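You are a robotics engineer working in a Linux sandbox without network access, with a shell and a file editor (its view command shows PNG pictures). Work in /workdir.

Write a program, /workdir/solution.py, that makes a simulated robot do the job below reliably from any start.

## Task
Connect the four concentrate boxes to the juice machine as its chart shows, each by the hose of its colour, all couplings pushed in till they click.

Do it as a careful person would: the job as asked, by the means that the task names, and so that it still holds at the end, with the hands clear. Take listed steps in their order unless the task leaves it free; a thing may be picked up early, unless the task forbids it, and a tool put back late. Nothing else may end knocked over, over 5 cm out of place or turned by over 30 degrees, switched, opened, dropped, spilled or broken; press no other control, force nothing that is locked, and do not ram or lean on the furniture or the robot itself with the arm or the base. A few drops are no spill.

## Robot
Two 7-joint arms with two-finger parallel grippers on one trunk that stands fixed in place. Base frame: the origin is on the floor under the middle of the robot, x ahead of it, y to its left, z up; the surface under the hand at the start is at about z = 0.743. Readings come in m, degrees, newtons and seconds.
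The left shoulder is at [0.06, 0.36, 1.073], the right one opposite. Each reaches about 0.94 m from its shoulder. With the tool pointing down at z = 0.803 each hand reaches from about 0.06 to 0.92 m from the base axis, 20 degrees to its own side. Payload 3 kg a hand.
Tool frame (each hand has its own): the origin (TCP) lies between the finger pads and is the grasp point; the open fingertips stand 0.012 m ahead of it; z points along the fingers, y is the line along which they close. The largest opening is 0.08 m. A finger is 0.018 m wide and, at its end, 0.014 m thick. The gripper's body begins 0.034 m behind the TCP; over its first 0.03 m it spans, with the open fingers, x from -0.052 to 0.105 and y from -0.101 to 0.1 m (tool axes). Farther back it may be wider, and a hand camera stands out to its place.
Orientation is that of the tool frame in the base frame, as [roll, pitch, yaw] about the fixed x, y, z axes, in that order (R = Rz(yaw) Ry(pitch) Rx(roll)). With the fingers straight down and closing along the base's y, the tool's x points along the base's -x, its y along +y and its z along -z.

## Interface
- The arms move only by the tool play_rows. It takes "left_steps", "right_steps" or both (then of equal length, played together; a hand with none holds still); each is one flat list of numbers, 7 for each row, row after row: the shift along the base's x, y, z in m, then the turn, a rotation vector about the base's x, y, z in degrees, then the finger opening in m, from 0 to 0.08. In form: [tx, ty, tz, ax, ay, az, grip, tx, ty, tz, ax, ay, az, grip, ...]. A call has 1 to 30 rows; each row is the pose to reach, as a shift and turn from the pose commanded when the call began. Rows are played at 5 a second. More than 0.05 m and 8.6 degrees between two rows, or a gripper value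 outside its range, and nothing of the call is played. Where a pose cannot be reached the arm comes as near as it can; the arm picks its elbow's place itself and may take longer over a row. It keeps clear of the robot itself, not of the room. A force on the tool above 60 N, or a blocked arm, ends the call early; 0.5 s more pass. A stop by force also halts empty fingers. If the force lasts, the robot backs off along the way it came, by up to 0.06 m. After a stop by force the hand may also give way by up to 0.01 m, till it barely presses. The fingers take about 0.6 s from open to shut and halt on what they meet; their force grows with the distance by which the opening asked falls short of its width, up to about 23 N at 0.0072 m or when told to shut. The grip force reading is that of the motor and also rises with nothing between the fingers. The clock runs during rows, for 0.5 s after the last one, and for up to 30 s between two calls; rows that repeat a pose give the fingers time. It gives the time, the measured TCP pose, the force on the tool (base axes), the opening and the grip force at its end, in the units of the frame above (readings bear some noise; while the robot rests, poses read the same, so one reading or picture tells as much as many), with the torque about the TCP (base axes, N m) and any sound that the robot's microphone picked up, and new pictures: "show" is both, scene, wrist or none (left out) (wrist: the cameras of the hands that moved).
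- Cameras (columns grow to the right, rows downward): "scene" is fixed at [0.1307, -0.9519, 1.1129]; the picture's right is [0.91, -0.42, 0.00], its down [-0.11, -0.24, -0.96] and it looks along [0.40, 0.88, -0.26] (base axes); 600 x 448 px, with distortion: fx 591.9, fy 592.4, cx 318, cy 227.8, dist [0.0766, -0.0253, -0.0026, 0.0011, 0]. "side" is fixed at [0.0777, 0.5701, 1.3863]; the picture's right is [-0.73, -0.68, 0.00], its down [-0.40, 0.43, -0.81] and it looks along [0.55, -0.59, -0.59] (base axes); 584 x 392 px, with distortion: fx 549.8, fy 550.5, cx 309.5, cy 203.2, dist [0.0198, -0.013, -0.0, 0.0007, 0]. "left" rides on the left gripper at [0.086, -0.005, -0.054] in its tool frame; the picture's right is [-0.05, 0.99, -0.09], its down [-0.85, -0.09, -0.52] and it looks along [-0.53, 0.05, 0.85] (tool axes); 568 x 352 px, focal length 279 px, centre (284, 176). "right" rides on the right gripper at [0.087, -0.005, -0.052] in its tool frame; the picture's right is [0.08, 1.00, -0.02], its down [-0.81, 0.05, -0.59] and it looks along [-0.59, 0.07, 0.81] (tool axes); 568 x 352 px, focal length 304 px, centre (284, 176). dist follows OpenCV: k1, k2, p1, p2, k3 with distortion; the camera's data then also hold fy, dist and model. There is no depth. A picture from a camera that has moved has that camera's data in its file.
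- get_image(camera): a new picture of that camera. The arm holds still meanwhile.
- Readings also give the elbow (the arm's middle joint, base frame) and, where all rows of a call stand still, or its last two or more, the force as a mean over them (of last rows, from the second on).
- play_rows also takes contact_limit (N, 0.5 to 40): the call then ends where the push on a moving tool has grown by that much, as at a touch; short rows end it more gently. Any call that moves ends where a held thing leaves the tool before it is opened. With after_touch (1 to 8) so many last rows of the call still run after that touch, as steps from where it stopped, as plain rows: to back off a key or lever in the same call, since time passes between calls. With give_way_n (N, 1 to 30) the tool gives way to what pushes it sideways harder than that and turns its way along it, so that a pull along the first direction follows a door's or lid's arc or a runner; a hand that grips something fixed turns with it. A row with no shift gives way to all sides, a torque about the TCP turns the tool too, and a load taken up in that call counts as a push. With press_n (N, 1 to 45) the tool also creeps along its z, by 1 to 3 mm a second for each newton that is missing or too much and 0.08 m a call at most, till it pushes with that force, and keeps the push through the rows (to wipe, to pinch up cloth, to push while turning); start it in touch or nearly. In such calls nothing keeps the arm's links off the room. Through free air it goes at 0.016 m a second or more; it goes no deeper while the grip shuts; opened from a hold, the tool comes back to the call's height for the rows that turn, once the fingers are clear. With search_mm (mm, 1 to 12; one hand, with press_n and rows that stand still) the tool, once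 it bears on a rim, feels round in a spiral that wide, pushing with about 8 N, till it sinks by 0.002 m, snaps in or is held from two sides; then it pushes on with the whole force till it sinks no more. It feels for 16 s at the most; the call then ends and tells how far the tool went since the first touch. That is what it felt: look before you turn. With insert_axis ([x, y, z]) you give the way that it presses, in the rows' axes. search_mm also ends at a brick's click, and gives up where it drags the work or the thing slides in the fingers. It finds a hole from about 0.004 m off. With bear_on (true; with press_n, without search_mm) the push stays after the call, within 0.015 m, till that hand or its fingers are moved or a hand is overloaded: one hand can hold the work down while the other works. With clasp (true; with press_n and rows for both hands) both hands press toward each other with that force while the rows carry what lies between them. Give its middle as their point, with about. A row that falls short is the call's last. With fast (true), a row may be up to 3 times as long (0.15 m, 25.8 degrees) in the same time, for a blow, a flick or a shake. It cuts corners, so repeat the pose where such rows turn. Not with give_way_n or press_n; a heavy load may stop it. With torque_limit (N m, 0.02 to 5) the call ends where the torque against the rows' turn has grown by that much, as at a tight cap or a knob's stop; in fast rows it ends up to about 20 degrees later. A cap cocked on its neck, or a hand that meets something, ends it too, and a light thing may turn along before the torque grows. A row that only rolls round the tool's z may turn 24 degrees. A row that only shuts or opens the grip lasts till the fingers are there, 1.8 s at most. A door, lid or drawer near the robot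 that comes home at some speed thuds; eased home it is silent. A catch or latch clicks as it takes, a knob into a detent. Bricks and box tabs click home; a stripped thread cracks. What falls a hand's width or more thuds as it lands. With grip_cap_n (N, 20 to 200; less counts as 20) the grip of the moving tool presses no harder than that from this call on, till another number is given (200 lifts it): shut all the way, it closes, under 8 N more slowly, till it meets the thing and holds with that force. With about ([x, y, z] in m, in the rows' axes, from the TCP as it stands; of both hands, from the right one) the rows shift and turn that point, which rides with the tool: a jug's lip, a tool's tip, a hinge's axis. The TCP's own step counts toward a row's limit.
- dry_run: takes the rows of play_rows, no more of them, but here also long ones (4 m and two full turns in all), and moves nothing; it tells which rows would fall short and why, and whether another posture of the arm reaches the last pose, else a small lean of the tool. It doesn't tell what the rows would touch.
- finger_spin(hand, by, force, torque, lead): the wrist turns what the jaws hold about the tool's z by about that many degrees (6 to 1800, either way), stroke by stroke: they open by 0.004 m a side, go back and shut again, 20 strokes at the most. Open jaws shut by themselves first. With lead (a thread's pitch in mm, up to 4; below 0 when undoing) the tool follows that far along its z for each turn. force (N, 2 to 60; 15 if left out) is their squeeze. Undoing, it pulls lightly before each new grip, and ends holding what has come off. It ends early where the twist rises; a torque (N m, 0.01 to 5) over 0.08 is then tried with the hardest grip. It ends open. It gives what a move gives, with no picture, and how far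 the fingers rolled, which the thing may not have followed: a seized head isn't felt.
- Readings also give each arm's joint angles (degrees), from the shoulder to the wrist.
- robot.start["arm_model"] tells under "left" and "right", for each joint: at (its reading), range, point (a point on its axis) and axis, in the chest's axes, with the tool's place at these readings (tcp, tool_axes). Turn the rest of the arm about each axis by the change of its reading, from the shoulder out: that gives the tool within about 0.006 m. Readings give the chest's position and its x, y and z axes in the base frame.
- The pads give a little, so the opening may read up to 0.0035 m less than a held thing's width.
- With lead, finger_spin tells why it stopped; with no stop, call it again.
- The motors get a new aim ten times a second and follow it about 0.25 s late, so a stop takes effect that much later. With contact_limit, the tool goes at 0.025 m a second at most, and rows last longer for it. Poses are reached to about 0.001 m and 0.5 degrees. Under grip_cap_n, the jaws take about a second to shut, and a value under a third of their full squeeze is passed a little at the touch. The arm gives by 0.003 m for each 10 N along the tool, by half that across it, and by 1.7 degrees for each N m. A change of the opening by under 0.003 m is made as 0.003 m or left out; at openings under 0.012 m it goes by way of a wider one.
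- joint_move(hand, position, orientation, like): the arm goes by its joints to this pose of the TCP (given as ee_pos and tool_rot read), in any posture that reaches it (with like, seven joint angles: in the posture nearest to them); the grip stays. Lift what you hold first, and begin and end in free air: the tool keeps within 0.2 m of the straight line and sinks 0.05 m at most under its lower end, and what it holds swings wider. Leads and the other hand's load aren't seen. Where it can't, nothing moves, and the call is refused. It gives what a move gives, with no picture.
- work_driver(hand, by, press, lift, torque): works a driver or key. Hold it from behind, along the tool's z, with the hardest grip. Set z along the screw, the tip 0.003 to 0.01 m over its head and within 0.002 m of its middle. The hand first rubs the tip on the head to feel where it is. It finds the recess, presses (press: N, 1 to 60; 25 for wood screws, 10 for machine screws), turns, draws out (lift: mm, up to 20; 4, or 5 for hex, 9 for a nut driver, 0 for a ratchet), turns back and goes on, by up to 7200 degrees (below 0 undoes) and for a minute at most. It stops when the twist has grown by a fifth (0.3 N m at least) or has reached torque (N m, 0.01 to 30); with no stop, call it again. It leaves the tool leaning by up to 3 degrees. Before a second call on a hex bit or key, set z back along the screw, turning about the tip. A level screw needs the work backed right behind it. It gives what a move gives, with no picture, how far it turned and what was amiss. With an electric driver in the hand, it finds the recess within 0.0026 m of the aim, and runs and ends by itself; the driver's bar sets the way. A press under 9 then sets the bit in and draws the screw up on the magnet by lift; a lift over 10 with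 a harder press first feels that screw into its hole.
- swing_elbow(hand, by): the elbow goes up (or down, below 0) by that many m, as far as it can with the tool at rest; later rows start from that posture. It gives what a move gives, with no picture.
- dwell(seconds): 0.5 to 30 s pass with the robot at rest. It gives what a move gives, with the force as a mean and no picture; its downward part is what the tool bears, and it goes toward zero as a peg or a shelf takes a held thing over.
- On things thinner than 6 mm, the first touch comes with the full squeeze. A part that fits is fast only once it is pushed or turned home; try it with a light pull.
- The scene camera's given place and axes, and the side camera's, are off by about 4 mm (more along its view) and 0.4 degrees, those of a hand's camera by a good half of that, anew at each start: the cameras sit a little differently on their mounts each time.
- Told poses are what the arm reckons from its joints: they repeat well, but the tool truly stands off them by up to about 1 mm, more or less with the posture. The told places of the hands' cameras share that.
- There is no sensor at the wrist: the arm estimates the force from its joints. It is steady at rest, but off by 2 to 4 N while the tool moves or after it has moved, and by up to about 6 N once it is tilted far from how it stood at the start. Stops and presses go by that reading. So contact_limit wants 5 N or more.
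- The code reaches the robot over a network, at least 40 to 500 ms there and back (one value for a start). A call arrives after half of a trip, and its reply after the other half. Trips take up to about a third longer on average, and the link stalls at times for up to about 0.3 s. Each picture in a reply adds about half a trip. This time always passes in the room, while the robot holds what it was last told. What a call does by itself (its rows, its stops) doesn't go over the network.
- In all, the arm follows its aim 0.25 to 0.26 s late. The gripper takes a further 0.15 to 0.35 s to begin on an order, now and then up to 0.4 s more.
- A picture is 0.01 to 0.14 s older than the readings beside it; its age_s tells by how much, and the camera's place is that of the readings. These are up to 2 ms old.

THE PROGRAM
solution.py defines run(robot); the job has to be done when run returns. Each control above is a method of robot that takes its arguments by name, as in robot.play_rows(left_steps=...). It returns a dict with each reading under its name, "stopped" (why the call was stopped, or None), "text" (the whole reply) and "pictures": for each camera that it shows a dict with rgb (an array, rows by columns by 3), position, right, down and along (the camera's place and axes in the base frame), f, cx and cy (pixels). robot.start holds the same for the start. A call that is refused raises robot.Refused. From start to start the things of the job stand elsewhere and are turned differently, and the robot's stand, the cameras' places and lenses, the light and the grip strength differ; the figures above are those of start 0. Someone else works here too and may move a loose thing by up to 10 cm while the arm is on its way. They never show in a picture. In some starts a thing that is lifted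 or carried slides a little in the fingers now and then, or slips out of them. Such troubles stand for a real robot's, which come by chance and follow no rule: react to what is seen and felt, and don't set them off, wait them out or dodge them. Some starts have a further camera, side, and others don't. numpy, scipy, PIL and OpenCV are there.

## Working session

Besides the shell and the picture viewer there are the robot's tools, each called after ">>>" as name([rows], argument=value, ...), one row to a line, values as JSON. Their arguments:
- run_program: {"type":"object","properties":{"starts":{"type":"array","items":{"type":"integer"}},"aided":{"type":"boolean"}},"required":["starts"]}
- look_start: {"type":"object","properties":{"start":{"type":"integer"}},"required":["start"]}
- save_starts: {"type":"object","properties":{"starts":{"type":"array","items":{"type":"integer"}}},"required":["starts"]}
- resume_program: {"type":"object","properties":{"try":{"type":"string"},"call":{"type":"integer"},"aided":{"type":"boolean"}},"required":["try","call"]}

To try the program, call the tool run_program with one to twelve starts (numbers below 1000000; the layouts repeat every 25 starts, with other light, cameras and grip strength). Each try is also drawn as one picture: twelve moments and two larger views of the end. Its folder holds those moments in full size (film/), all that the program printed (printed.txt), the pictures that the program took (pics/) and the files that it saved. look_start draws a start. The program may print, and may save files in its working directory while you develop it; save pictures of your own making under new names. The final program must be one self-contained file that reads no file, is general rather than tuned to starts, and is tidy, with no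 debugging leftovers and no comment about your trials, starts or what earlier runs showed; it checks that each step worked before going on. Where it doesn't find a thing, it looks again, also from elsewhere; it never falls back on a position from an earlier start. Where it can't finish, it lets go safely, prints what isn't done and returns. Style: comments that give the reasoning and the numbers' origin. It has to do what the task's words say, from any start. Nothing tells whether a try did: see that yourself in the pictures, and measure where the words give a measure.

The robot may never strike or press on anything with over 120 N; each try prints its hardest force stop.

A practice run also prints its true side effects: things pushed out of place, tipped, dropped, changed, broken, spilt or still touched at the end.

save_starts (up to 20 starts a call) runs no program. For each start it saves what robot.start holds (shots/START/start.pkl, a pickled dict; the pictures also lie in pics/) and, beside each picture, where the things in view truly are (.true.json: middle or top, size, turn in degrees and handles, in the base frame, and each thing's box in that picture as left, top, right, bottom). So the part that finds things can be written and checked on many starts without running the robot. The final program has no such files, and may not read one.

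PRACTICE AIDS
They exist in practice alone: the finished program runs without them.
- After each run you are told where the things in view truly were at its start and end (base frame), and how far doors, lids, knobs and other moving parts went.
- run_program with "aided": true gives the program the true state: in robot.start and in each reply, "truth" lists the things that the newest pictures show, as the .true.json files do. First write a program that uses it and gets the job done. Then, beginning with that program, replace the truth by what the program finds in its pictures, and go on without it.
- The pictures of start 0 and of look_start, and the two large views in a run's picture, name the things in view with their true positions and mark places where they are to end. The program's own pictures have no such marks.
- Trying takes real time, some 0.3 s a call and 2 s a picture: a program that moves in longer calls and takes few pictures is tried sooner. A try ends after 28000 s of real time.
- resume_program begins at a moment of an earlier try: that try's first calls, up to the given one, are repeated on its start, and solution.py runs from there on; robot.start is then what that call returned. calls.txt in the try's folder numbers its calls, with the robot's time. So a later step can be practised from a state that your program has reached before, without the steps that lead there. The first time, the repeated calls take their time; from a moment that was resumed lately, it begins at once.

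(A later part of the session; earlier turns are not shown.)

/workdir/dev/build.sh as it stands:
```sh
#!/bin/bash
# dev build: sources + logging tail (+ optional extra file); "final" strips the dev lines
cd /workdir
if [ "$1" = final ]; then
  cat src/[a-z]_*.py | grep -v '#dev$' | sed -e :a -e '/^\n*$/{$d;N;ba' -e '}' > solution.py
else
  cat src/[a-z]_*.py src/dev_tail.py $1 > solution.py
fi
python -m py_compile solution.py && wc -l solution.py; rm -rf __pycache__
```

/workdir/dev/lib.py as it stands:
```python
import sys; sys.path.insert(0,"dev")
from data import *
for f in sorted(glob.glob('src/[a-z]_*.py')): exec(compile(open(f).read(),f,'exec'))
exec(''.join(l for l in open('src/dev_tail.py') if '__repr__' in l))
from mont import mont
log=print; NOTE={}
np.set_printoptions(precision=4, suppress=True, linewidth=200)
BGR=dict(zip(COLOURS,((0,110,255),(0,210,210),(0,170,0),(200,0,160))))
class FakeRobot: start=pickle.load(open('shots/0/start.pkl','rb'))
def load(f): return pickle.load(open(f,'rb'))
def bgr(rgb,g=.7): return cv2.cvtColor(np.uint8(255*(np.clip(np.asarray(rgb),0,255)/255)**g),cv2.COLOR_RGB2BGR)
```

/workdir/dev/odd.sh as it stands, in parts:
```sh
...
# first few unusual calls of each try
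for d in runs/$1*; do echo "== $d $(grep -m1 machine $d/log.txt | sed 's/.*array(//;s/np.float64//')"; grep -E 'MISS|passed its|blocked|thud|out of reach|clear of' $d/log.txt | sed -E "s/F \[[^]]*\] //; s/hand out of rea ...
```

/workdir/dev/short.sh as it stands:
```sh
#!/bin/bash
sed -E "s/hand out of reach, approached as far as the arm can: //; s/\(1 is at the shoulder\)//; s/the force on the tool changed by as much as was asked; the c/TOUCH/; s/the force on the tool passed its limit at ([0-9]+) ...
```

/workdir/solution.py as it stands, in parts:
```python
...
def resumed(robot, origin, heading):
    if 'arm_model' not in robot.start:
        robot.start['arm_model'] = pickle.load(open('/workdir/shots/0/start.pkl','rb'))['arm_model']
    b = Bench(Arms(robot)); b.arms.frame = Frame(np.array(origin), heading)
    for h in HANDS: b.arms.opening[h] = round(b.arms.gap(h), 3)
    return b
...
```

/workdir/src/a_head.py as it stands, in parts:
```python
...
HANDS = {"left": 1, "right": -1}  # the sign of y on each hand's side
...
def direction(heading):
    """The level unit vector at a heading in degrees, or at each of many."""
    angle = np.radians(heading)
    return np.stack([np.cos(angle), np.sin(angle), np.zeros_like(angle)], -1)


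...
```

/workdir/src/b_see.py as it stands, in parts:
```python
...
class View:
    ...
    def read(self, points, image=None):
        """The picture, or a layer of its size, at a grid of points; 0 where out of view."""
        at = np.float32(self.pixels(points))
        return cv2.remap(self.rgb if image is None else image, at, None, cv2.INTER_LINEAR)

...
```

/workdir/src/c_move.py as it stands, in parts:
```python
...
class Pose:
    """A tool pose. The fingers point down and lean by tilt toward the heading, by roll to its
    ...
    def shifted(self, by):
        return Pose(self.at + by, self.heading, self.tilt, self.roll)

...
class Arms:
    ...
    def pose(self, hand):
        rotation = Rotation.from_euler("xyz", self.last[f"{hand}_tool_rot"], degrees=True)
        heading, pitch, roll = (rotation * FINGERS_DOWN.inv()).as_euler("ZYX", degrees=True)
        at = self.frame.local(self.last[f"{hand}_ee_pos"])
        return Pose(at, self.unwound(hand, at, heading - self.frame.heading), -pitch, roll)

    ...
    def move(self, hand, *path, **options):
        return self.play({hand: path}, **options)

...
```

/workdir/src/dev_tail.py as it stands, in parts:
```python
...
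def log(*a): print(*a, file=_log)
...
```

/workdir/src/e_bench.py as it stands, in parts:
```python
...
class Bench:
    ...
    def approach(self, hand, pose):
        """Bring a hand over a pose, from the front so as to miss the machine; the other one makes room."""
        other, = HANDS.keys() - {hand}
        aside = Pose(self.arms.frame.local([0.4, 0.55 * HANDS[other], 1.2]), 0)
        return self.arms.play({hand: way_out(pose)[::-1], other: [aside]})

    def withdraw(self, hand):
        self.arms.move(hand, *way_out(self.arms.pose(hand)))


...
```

View /workdir/view/a.png

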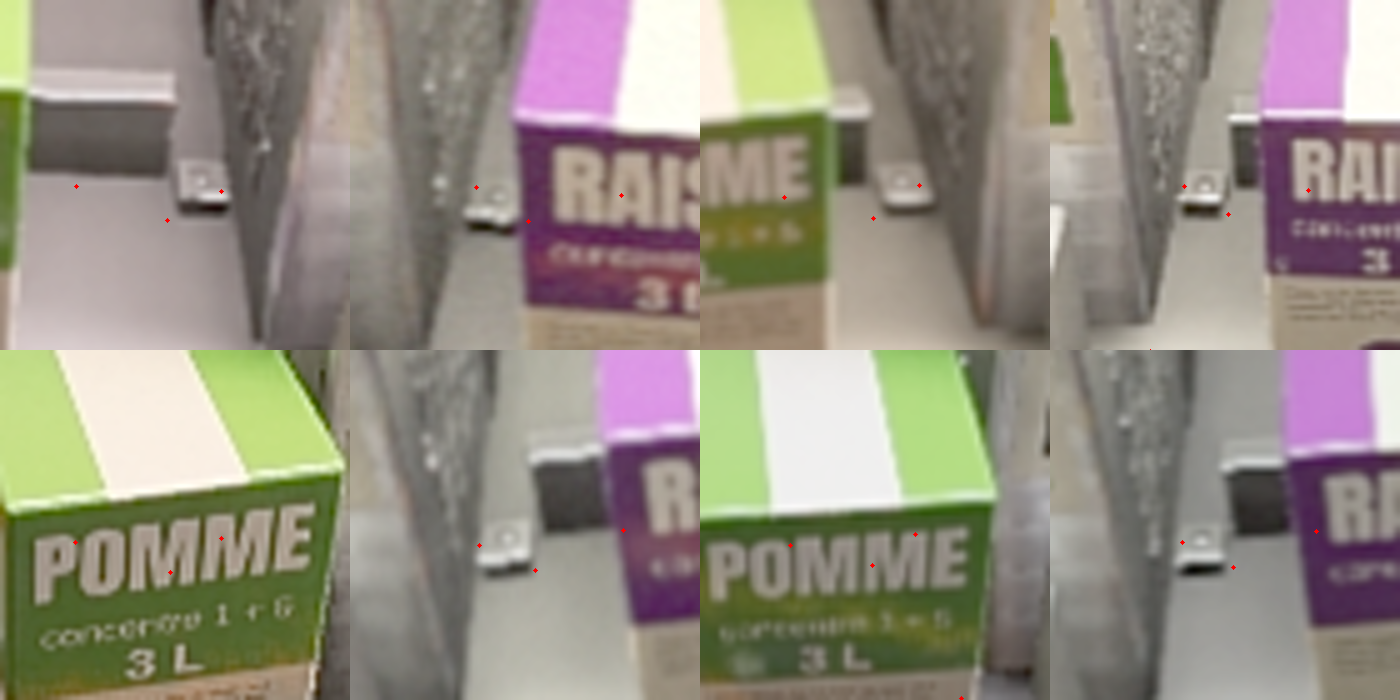

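```bash
cd /workdir && python - <<'EOF'
s=open('dev/exp.py').read()
open('dev/resumed.py','w').write(s[:s.index('def run')])
EOF
cat dev/resumed.py >> src/dev_tail.py; cat > dev/exp.py <<'EOF'
def run(robot):
    b = resumed(robot, [0.7882,-0.0282,0.748], 3.5); a = b.arms
    b.withdraw('right')
    for h,s in HANDS.items():
        a.opening[h]=0.017
        b.approach(h, Pose(np.array([-0.02,.17*s,.25]),0,30))
        for d in (-.03,.012,.025,.04,.06,.08,.095,.105):
            p=Pose(np.array([0.012,(.154+d)*s,.25]),0,30)
            a.move(h,p,step=.02)
            a.move(h,p.shifted(.06*direction(0)),step=.003,contact_limit=7)
            log('RES',h,d,round(.049-a.pose(h).at[0],4), a.last[h+'_torque'])
            a.move(h,p,step=.02)
        b.withdraw(h)
EOF
dev/build.sh dev/exp.py
```

```text
1149 solution.py
```

>>> resume_program(try="013_start315", call=43)

```text
start 315: the program ran to its end; ended at 206 s after 54 calls; force stops 0; side effects: none; picture: runs/015_start315/film.png
truly, at the start (base frame, m): orange hose middle [0.683, -0.029, 0.756]; orange coupling middle [0.663, 0.257, 0.759], turned 171.0 degrees; orange coupling middle [0.734, -0.31, 0.759], turned 21.0 degrees; green hose middle [0.493, 0.025, 0.754]; green coupling middle [0.462, 0.308, 0.759], turned 32.0 degrees; green coupling middle [0.589, -0.237, 0.759], turned -156.0 degrees; purple hose middle [0.619, -0.122, 0.754]; purple coupling middle [0.573, 0.159, 0.759], turned 13.0 degrees; purple coupling middle [0.723, -0.387, 0.759], turned 74.0 degrees; yellow hose middle [0.676, -0.095, 0.756]; yellow coupling middle [0.755, 0.173, 0.759], turned 172.0 degrees; yellow coupling middle [0.604, -0.363, 0.759], turned -13.0 degrees; grape concentrate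 box middle [0.853, -0.245, 0.845], turned -77.0 degrees; apple concentrate box middle [0.842, 0.225, 0.845], turned -69.0 degrees; orange concentrate box middle [0.832, 0.367, 0.845], turned -76.0 degrees; pineapple concentrate box middle [0.876, -0.472, 0.845], turned -112.0 degrees
truly, at the end (base frame, m): orange hose middle [0.683, -0.029, 0.756]; orange coupling middle [0.663, 0.257, 0.759], turned 171.0 degrees; orange coupling middle [0.734, -0.31, 0.759], turned 21.0 degrees; green hose middle [0.493, 0.025, 0.754]; green coupling middle [0.462, 0.308, 0.759], turned 32.0 degrees; green coupling middle [0.589, -0.237, 0.759], turned -156.0 degrees; purple hose middle [0.619, -0.122, 0.754]; purple coupling middle [0.573, 0.159, 0.759], turned 13.0 degrees; purple coupling middle [0.723, -0.387, 0.759], turned 74.0 degrees; yellow hose middle [0.676, -0.095, 0.756]; yellow coupling middle [0.755, 0.173, 0.759], turned 174.0 degrees; yellow coupling middle [0.604, -0.363, 0.759], turned -13.0 degrees; grape concentrate box middle [0.864, -0.241, 0.845], turned -82.0 degrees; pineapple concentrate box middle [0.876, -0.472, 0.845], turned -112.0 degrees
```

```bash
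cd /workdir && grep RES runs/015_start315/log.txt
```

```text
RES left -0.03 0.0205 [-0.3, -0.13, -0.14]
RES left 0.012 0.0199 [-0.21, -0.26, -0.29]
RES left 0.025 0.0017 [-0.15, -0.25, -0.13]
RES left 0.04 -0.0054 [-0.19, -0.04, -0.28]
RES left 0.06 -0.0057 [-0.42, -0.11, -0.46]
RES left 0.08 -0.0055 [-0.17, -0.03, -0.32]
RES left 0.095 -0.0093 [-0.42, -0.14, -0.57]
RES left 0.105 -0.0235 [-0.3, -0.28, -0.25]
RES right -0.03 0.0211 [-0.05, -0.28, -0.16]
RES right 0.012 0.0199 [0.12, 0.14, -0.01]
RES right 0.025 0.0026 [0.16, -0.02, 0.06]
RES right 0.04 -0.0047 [0.04, -0.33, -0.08]
RES right 0.06 -0.0042 [-0.14, -0.29, -0.19]
RES right 0.08 -0.0057 [0.01, -0.01, -0.1]
RES right 0.095 -0.0081 [0.07, 0.07, 0.02]
RES right 0.105 -0.023 [-0.17, -0.37, -0.1]
```

```bash
cd /workdir; for s in 206 224; do echo == $s; sed -n '1,/^couplings/p' runs/013_start$s/log.txt | grep -E '^boxes|^plan.*left| l .*(contact_limit|press_n)' | sed -E 's/^(boxes[^|]*\|[^|]*)\|.*/\1/' | dev/short.sh 230; done
```

```text
== 206
boxes 0.90 h87 0.042 0.475 60 | 0.93 h129 0.032 0.272 25 
plan ['green left t8 n20 > 0.081 0.309 2','orange left t42 n13 > 0.070 0.436 47']
 c12 t31.2 l [-0.0112 0.342 0.1708] 2 8 -0 F [-5.2,-0.2,1.0] gap 0.0 {cl24} 
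 c13 t34.2 l [-0.0017 0.3415 0.1704] 1 6 -0 F [-18.4,0.4,2.4] gap 0.0 {pr24,gw4} 
boxes 0.91 h87 0.041 0.475 60 | 0.93 h129 0.090 0.312 -1 
plan ['orange left t8 n8 > 0.048 0.499 51','orange left t42 n16 > 0.061 0.429 42','orange left t8 n29 > 0.085 0.499 0','orange left t42 n4 > 0.082 0.490 4','orange left t42 n12 > 0.087 0.434 0']
 c26 t65.6 l [-0.0371 0.4479 0.1726] 51 8 0 F [-4.3,-3.9,3.8] gap 0.0 {cl24} 
boxes 0.91 h88 0.054 0.498 52 | 0.93 h129 0.090 0.312 -1 
plan ['orange left t42 n16 > 0.068 0.428 43','orange left t8 n29 > 0.085 0.497 -0','orange left t42 n4 > 0.082 0.489 4','orange left t42 n11 > 0.087 0.438 1']
 c40 t101.6 l [0.063 0.5319 0.1006] -46 42 0 F [-11.9,17.3,3.6] gap 0.0 MISS 0.013 {cl24} 
 c41 t102.8 l [0.063 0.5315 0.1015] -47 42 -0 F [-3.1,1.7,4.4] gap 0.0 {cl12} TOUCH 
boxes 0.92 h85 0.090 0.456 42 | 0.91 h129 0.090 0.310 0 
plan ['orange left t42 n4 > 0.091 0.447 46']
 c56 t132.3 l [-0.0027 0.4524 0.0995] -43 42 0 F [-8.2,4.2,-0.2] gap 0.0 MISS 0.005 {cl24} 
 c57 t133.3 l [-0.0011 0.4499 0.0992] -43 42 0 F [-0.4,-0.1,2.5] gap 0.0 {cl12} TOUCH 
boxes 0.92 h86 0.100 0.452 51 | 0.92 h129 0.090 0.304 0 
== 224
boxes 0.89 h88 0.037 0.404 -46 | 0.93 h135 0.022 0.204 27 
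plan ['green left t25 n23 > 0.084 0.245 1','orange left t42 n32 > 0.081 0.324 -2']
 c12 t24.8 l [-0.0203 0.2544 0.1786] 7 25 0 F [-1.2,-0.6,-0.5] gap 0.0 {cl24} TOUCH 
 c13 t27.8 l [-0.0155 0.2578 0.1796] 6 24 -0 F [-23.2,2.7,1.4] gap 0.0 {pr24,gw4} 
boxes 0.88 h88 0.036 0.404 -46 | 0.86 h138 0.073 0.230 0 
plan ['orange left t42 n9 > 0.074 0.408 -51','orange left t8 n31 > 0.083 0.328 -2']
 c26 t58.1 l [-0.017 0.4128 0.1007] 39 42 0 F [-3.3,-1.3,-0.8] gap 0.0 {cl24} 
boxes 0.88 h87 0.058 0.417 -53 | 0.93 h138 0.072 0.230 0 
plan ['orange left t8 n36 > 0.081 0.319 -1']
 c40 t89.5 l [-0.0061 0.4504 0.1734] -14 8 0 F [-2.1,-1.1,-0.2] gap 0.0 {cl24} TOUCH 
 c41 t92.5 l [0.019 0.4604 0.1774] -14 8 0 F [-6.8,5.9,1.5] gap 0.0 {pr24,gw4} 
boxes 0.89 h86 0.067 0.374 -59 | 0.92 h138 0.071 0.229 1 
plan ['orange left t42 n4 > 0.073 0.364 -56']
 c55 t123.4 l [-0.012 0.4357 0.0993] -56 41 0 F [-1.5,2.1,0.1] gap 0.0 {cl24} TOUCH 
boxes 0.88 h86 0.062 0.368 -57 | 0.91 h138 0.067 0.224 4 
plan ['green left t42 n4 > 0.079 0.225 1']
 c63 t140.2 l [-0.0199 0.2591 0.0998] 1 42 0 F [-13.4,3.2,0.6] gap 0.0 MISS 0.004 {cl24} 
 c64 t141.3 l [-0.0189 0.2594 0.0994] 1 42 0 F [-0.6,-0.6,-1.8] gap 0.0 {cl12} TOUCH 
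 c65 t144.2 l [-0.0161 0.2572 0.0985] 1 41 -0 F [-24.3,-0.4,-1.0] gap 0.0 {pr24,gw4} 
boxes 0.88 h86 0.065 0.376 -57 | 0.91 h138 0.073 0.230 0 
plan ['orange left t42 n4 > 0.072 0.365 -54']
 c73 t158.2 l [-0.0153 0.4315 0.0985] -54 41 0 F [-12.1,15.7,-0.8] gap 0.0 MISS 0.011 {cl24} 
 c74 t159.3 l [-0.0142 0.4292 0.099 ] -54 42 0 F [-1.1,1.6,0.0] gap 0.0 {cl12} TOUCH 
boxes 0.87 h87 0.060 0.366 -53 | 0.89 h139 0.065 0.221 8 
plan ['green left t42 n7 > 0.083 0.230 2']
 c82 t177.0 l [-0.0242 0.2275 0.1003] 8 42 0 F [0.0,0.7,-1.7] gap 0.0078 {cl24} OVER60 
 c83 t180.0 l [-0.0207 0.2266 0.0987] 7 42 -0 F [-23.0,2.4,-0.9] gap 0.0 {pr24,gw4} 
```

```bash
cd /workdir && cat dev/t4.py; cat dev/t7.py; python - <<'EOF'
import pickle
m=pickle.load(open('shots/0/start.pkl','rb'))['arm_model']
for k,v in m['left'].items(): print(k,v)
print(m['right']['axis'], m['right']['at'], m['right']['range'][-1]); print([k for k in m])
EOF
```

```text
from lib import *
B=pickle.load(open('view/boxes.pkl','rb')); ims=[]
for k,(m,bs) in B.items():
    a=Arms(FakeRobot); a.frame=Frame(*m); boxes={c:Frame(*b) for c,b in bs.items()}; ports=dict(zip(COLOURS,(1,2,3,0)))
    im=np.full((170,600,3),255,np.uint8); px=lambda p:(int(300-p[1]*480),int(100-p[0]*480))
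    def draw(b,c,t=1): cv2.polylines(im,[np.array([px(b.world([i*.08,j*.0525,0])) for i,j in((1,1),(1,-1),(-1,-1),(-1,1))])],True,c,t)
    cv2.line(im,px((.165,.5)),px((.165,-.5)),(0,0,0)); cv2.rectangle(im,px((.049,.154)),px((.3,-.154)),(0,0,0))
    for c in boxes: draw(boxes[c],BGR[c],2)
    line=k; t0=time.time()
    for mv in(('orange','green'),('yellow','purple')):
        P=plan_pushes(a,boxes,mv,ports); line+=' ||'
        for n,p in enumerate(P):
            boxes[p.colour]=p.result; draw(p.result,BGR[p.colour]); cv2.polylines(im,[np.array([px(q.at) for q in p.path])],False,(255,0,0)); cv2.putText(im,str(n+1),px(p.path[0].at),0,.4,(0,0,0))
            line+=' %s%s t%d>%d'%(p.colour[0],p.hand[0].upper(),p.path[0].tilt,p.result.heading)
        if not all(is_backed(boxes[c].origin,boxes[c].heading) for c in mv): line+=' FAIL'
    print(line,'%.1fs'%(time.time()-t0)); cv2.putText(im,k,(280,20),0,.5,(0,0,0)); ims.append(im)
mont(ims,'view/b.png',3,1)
from lib import *
import lib
B=pickle.load(open('view/boxes.pkl','rb')); lib.log=lambda *a:0
for d,m,ch,bx,ho,T in list(surveys())[12:]:
    k=d[-3:]; a=Arms(FakeRobot); a.frame=m=Frame(*m); b=Bench(a); b.boxes={c:Frame(*x) for c,x in B[k][1].items()}; b.ports=dict(zip(COLOURS,(1,2,3,0)))
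    b.overview=lambda *x:[View(p,m,colour_cast(View(p,m))) for p in ho]
    t0=time.time(); b.locate_couplings(0); t1=time.time()
    b.boxes={c:Frame(np.array([.082,x.origin[1],0])) for c,x in b.boxes.items()}
    print(k,'%.1f'%(t1-t0))
    for e in b.loose:
        if not plug_grip(b,e): t0=time.time(); print('   ',e,b.loose[e].origin[:2],wrap(b.loose[e].heading),freeing_grip(b,e,[]),'%.1f'%(time.time()-t0))
at [13.22, 13.56, 5.64, 105.71, -1.52, 60.8, 19.45]
range [[-164.0, 164.0], [-99.0, 99.0], [-164.0, 164.0], [6.0, 174.0], [-164.0, 164.0], [-33.0, 179.0], [-209.0, 119.0]]
point [[0.06, 0.36, 0.0], [0.06, 0.36, 0.0], [0.1321, 0.3431, 0.3072], [0.208, 0.3169, 0.2879], [0.5627, 0.1939, 0.1727], [0.5627, 0.1939, 0.1727], [0.6457, 0.1646, 0.0657]]
axis [[0.0, 0.0, -1.0], [0.2288, 0.9735, 0.0], [-0.2282, 0.0536, -0.9721], [0.3207, 0.9469, -0.0231], [-0.8232, 0.2907, 0.4877], [0.333, 0.9429, 0.0001], [-0.0002, 0.0, 1.0]]
slides [False, False, False, False, False, False, False]
tcp [0.6457, 0.1646, -0.0343]
tool_axes [[-1.0, 0.0001, -0.0002], [0.0001, 1.0, 0.0], [0.0002, 0.0, -1.0]]
[[0.0, 0.0, 1.0], [0.0685, 0.9977, 0.0], [-0.2203, 0.0151, 0.9753], [0.0762, 0.9971, 0.0017], [0.9064, -0.0685, -0.4168], [0.0753, 0.9972, -0.0002], [-0.0002, -0.0002, -1.0]] [-3.93, -12.76, -0.45, 127.39, -0.12, 65.38, -4.35] [-209.0, 119.0]
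['left', 'right']
```

```bash
cd /workdir && for d in runs/013*; do echo $d; grep -E '^hole|^plug|^table' $d/log.txt | sed 's/np.float64//g' | tr '\n' ';' | sed 's/[()]//g; s/  */ /g'; echo; done; cat runs/01[23]*/log.txt | grep -oE "\['[^]]*" | sed -E 's/[-0-9.]+/N/g' | cut -c1-170 | sort | uniq -c | sort -rn | head -20
```

```text
runs/013_start202
table True -0.0013999999999999464 0.7351;hole 0.51 [0.0005, -0.002];hole 0.52 [0.0005, -0.0015];hole 0.93 [-0.0005, 0.002];plug orange/box CLICK [ 0.0155 -0.0009 0.0011];hole 0.98 [0.0005, -0.001];plug purple/box CLICK [ 0.0208 -0.0016 0.0012];hole 0.49 [-0.0025, -0.0015];hole 0.48 [-0.0025, -0.0015];hole 0.52 [-0.0025, -0.0015];hole 0.32 [0.011, -0.0075];hole 0.53 [-0.0025, -0.0015];hole 0.98 [-0.002, -0.002];plug yellow/box CLICK [ 0.0198 -0.0011 0.0013];hole 0.97 [-0.0005, -0.003];plug green/box CLICK [ 0.0148 -0.0026 0.0004];
runs/013_start206
table True 0.0012999999999999783 0.7443;hole 0.96 [0.0, 0.0];plug purple/box CLICK [0.0179 0.0009 0.0017];hole 0.52 [-0.002, 0.001];hole 0.30 [-0.013, 0.0045];hole 0.32 [-0.009, 0.0005];hole 0.60 [0.0005, -0.004];plug yellow/machine CLICK [0.0125 0.0017 0.0009];hole 0.97 [-0.001, -0.0025];plug yellow/box CLICK [0.015 0.0026 0.0007];
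runs/013_start224
table True 1.0408340855860843e-17 0.733;hole 0.28 [0.013, 0.005];hole 0.36 [0.002, -0.003];hole 0.47 [0.0005, -0.0035];hole 0.62 [-0.002, -0.0005];plug orange/machine CLICK [0.0192 0.003 0.001 ];hole 0.95 [0.0095, -0.0035];plug orange/box NONE [ 0.0019 -0.0181 0.0201];hole 0.97 [0.0095, -0.0005];plug orange/box NONE [ 0.0034 -0.0183 0.0156];hole 0.98 [0.0, 0.0];plug purple/box NONE [0.0183 0.0024 0.001 ];
runs/013_start305
table True -0.00029999999999995655 0.7462;hole 0.96 [0.01, 0.0];plug yellow/box NONE [ 0.0139 0.0029 -0.0017];hole 0.56 [0.0, 0.0005];plug yellow/machine CLICK [0.0204 0.0019 0.0013];hole 0.96 [0.0105, 0.0];plug yellow/box NONE [0.0147 0.0021 0.0004];hole 0.97 [0.011, 0.0005];plug yellow/box NONE [0.0124 0.0017 0.0009];hole 0.93 [0.0005, -0.0005];plug purple/box CLICK [0.0167 0.0017 0.0002];hole 0.45 [0.0, -0.001];hole 0.57 [0.0005, 0.0];plug green/machine NONE [ 0.0147 0.0003 -0. ];
runs/013_start310

runs/013_start315
table True 0.0017000000000000452 0.7497;hole 0.56 [-0.0015, -0.001];plug purple/machine CLICK [0.0169 0.0023 0.0002];hole 0.43 [-0.0015, -0.001];hole 0.30 [-0.002, 0.0];hole 0.55 [-0.0015, -0.001];hole 0.33 [-0.0145, 0.006];hole 0.98 [0.0, -0.002];plug orange/box CLICK [ 0.0232 0.0001 -0.0002];
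    491 ['stops so far: N, the hardest at N N'
    222 ['N N N N', 'N N N N'
    125 ['N N N N'
     58 ['N N N N', 'N N N N', 'N N N N'
     33 ['right hand out of reach, approached as far as the arm can: row N (row N: joint N, N at its end (N is at the shoulder); short by N m and N degree'
     26 ['orange left tN nN > N N N', 'green left tN nN > N N N'
     19 ['yellow right tN nN > N N N', 'yellow right tN nN > N N N', 'purple right tN nN > N N N'
     19 ['right hand out of reach, approached as far as the arm can: row N (row N: joint N at its end (N is at the shoulder); short by N m and N degrees)'
     18 ['purple right tN nN > N N N', 'yellow right tN nN > N N N'
     17 ['purple right tN nN > N N N'
     17 ['green left tN nN > N N N', 'orange left tN nN > N N N'
     15 ['yellow right tN nN > N N N', 'purple right tN nN > N N N'
     15 ['left hand out of reach, approached as far as the arm can: row N (row N: joint N, N at its end (N is at the shoulder); short by N m and N degrees'
     14 ['orange left tN nN > N N N', 'orange left tN nN > N N N', 'green left tN nN > N N N'
     13 ['the right tool went since the first touch: [N, N, N
     13 ['orange left tN nN > N N N'
     11 ['green left tN nN > N N N'
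     10 ['yellow right tN nN > N N N'
     10 ['orange left tN nN > N N N', 'green left tN nN > N N N', 'green left tN nN > N N N'
      7 ['right hand out of reach, approached as far as the arm can: row N (row N: joint N, N at its end (N is at the shoulder); short by N m and N degr'
```

```bash
cd /workdir && for s in 224 305 202; do grep -B3 -E '^plug' runs/013_start$s/log.txt | sed -E "s/'stops so far[^']*'//; s/ t[0-9.]+ / /" | dev/short.sh 210; done
```

```text
 c182 r [-0.04 0.0269 0.0557] 0 30 -0 F [-2.0,1.1,-1.9] gap 0.0174 {cl7} TOUCH 
 c183 r [-0.0277 0.03 0.0577] -0 28 -0 F [-1.8,-1.7,-4.3] gap 0.0174 {pr28,se6} SANK; the comm ['went: [0.0121,0.0036,0.0017]']
 c184 r [-0.0238 0.03 0.0575] -0 28 -0 F [-33.9,-8.9,3.3] gap 0.0174 {pr34} ['heard: snap']
plug orange/machine CLICK [0.0192 0.003 0.001 ]
--
 c218 l [-0.0317 0.4737 0.0711] -53 30 2 F [-0.9,0.0,0.5] gap 0.0171 MISS 0.038 {cl7} ['left row 11 (row 11: joint 5,6 at its end ; short by 0.004 m and 1.0 degre']
 c219 l [-0.0246 0.4625 0.0759] -53 30 2 F [-5.5,6.4,-1.0] gap 0.0171 {pr28,se6} ['left row 11 (row 11: joint 5,6 at its end ; short by 0.0 m and 0.0 degrees','went: [-0.0008,-0.0008,0.0054]']
 c220 l [-0.0199 0.4578 0.0766] -53 30 2 F [-17.0,20.2,0.7] gap 0.0171 {pr34} ['left row 9 (row 9: joint 5,6 at its end ; short by 0.0 m and 0.0 degrees)']
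plug orange/box NONE [ 0.0019 -0.0181 0.0201]
--
 c242 l [-0.0319 0.473 0.0708] -53 30 2 F [-1.6,0.7,-0.3] gap 0.0174 MISS 0.038 {cl7} ['left row 11 (row 11: joint 5,6 at its end ; short by 0.004 m and 1.0 degre']
 c243 l [-0.019 0.4566 0.0719] -53 30 2 F [-6.4,5.8,-2.0] gap 0.0174 {pr28,se6} ['left row 11 (row 11: joint 5,6 at its end ; short by 0.0 m and 0.0 degrees','went: [0.0005,0.0003,0.0017]']
 c244 l [-0.0191 0.4565 0.0721] -53 30 2 F [-22.4,21.4,1.8] gap 0.0174 {pr34} ['left row 2 (row 2: joint 5,6 at its end ; short by 0.0 m and 0.0 degrees)']
plug orange/box NONE [ 0.0034 -0.0183 0.0156]
--
 c265 r [-0.0354 -0.2833 0.056 ] 1 30 -0 F [0.3,0.1,-2.4] gap 0.0174 {cl7} TOUCH 
 c266 r [-0.0229 -0.2815 0.0575] 1 28 1 F [-3.8,0.0,-3.2] gap 0.0174 {pr28,se6} SANK; the comm ['went: [0.0085,0.0006,0.001]']
 c267 r [-0.0228 -0.2815 0.0575] 1 28 1 F [-32.9,-1.8,1.6] gap 0.0174 {pr34} 
plug purple/box NONE [0.0183 0.0024 0.001 ]
 c185 r [-0.0402 -0.3711 0.057 ] 13 30 -0 F [-1.6,0.1,1.0] gap 0.0171 {cl7} TOUCH 
 c186 r [-0.0304 -0.3668 0.0547] 11 28 1 F [0.5,2.7,-1.8] gap 0.0171 {pr28,se6} SANK; the comm ['went: [0.0102,0.0047,-0.0022]']
 c187 r [-0.0302 -0.3668 0.0548] 12 27 1 F [-34.4,2.3,1.8] gap 0.0174 {pr34} 
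plug yellow/box NONE [ 0.0139 0.0029 -0.0017]
--
 c207 picture p043_right
 c208 r [-0.0385 -0.0287 0.056 ] -0 29 0 F [-1.9,-0.3,1.4] gap 0.0174 {cl7} TOUCH 
 c209 r [-0.0226 -0.0271 0.0578] -0 29 0 F [-4.6,-0.7,1.7] gap 0.0174 {pr28,se6} SANK; the comm ['went: [0.0121,-0.0001,0.0007]','heard: snap']
plug yellow/machine CLICK [0.0204 0.0019 0.0013]
--
 c228 r [-0.04 -0.3718 0.0567] 12 30 0 F [-0.5,1.0,-0.6] gap 0.0174 {cl7} TOUCH 
 c229 r [-0.0296 -0.367 0.0569] 12 29 0 F [-0.5,1.3,-0.8] gap 0.0174 {pr28,se6} SANK; the comm ['went: [0.0105,0.004,0.0004]']
 c230 r [-0.0294 -0.367 0.0569] 12 29 0 F [-35.0,-0.4,3.0] gap 0.0174 {pr34} 
plug yellow/box NONE [0.0147 0.0021 0.0004]
--
 c251 r [-0.0402 -0.3706 0.0565] 12 30 -0 F [-1.8,-1.0,-0.7] gap 0.0174 {cl7} TOUCH 
 c252 r [-0.032 -0.3673 0.0574] 12 30 -0 F [-2.3,-1.3,2.5] gap 0.0174 {pr28,se6} SANK; the comm ['went: [0.0085,0.0034,0.0011]']
 c253 r [-0.0317 -0.3674 0.0574] 12 29 -0 F [-34.4,-2.2,5.2] gap 0.0174 {pr34} 
plug yellow/box NONE [0.0124 0.0017 0.0009]
--
 c285 picture p063_right
 c286 r [-0.0378 -0.2382 0.0566] 1 30 1 F [0.4,0.7,1.4] gap 0.0174 {cl7} TOUCH 
 c287 r [-0.0213 -0.2358 0.0567] 2 28 -0 F [-3.2,2.2,2.8] gap 0.0174 {pr28,se6} SANK; the comm ['went: [0.0163,0.0016,0.0002]','heard: snap']
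plug purple/box CLICK [0.0167 0.0017 0.0002]
--
 c379 r [-0.034 -0.0862 0.0563] -0 30 0 F [-1.3,2.7,-0.2] gap 0.0171 {cl7} TOUCH 
 c380 r [-0.0285 -0.086 0.0565] -0 30 1 F [-11.2,2.2,2.0] gap 0.0171 {pr28,se6} ['right row 11 (row 11: joint 3 at its end ; short by 0.0 m and 0.0 degrees)','went: [0.0053,-0.0001,-0.0001]']
 c381 r [-0.0283 -0.0862 0.0565] -0 30 1 F [-10.0,4.2,1.6] gap 0.0171 {pr34} ['right row 1 (row 1: joint 3 at its end ; short by 0.0 m and 0.0 degrees)']
plug green/machine NONE [ 0.0147 0.0003 -0. ]
 c129 l [-0.0367 0.4258 0.0569] -0 30 0 F [0.5,0.2,1.5] gap 0.017 {cl7} TOUCH 
 c130 l [-0.0246 0.4244 0.0589] -0 27 1 F [-0.7,0.7,-0.8] gap 0.017 {pr28,se6} SANK; the comm ['went: [0.0089,-0.0017,0.0017]']
 c131 l [-0.0215 0.4246 0.0576] -0 28 1 F [-0.9,-0.2,2.0] gap 0.017 {pr34} OVER60 ['heard: snap']
plug orange/box CLICK [ 0.0155 -0.0009 0.0011]
--
 c150 r [-0.0314 -0.2676 0.0551] -0 30 0 F [-0.9,-1.6,1.7] gap 0.017 {cl7} TOUCH 
 c151 r [-0.0229 -0.2683 0.058 ] 1 25 0 F [-2.1,0.6,4.7] gap 0.017 {pr28,se6} SANK; the comm ['went: [0.0073,-0.0019,0.0027]']
 c152 r [-0.0202 -0.2681 0.0577] 1 26 -0 F [-0.3,-0.7,1.0] gap 0.017 {pr34} OVER62 ['heard: snap']
plug purple/box CLICK [ 0.0208 -0.0016 0.0012]
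--
 c267 picture p066_right
 c268 r [-0.0297 -0.4149 0.0568] -0 30 -0 F [0.4,-1.8,0.2] gap 0.017 {cl7} TOUCH 
 c269 r [-0.0192 -0.4161 0.0578] 1 28 0 F [-1.8,1.2,1.8] gap 0.017 {pr28,se6} SANK; the comm ['went: [0.0101,-0.0022,0.001]','heard: snap']
plug yellow/box CLICK [ 0.0198 -0.0011 0.0013]
--
 c288 r [-0.0283 0.2747 0.0561] 0 30 0 F [3.9,2.1,-0.1] gap 0.017 {cl7} TOUCH 
 c289 r [-0.027 0.2692 0.0569] 2 29 -3 F [-7.8,2.5,-0.3] gap 0.017 {pr28,se6} ['went: [0.0004,-0.0057,0.0007]']
 c290 r [-0.0222 0.2709 0.0569] 2 29 -3 F [-32.7,0.5,2.0] gap 0.017 {pr34} ['heard: snap']
plug green/box CLICK [ 0.0148 -0.0026 0.0004]
```

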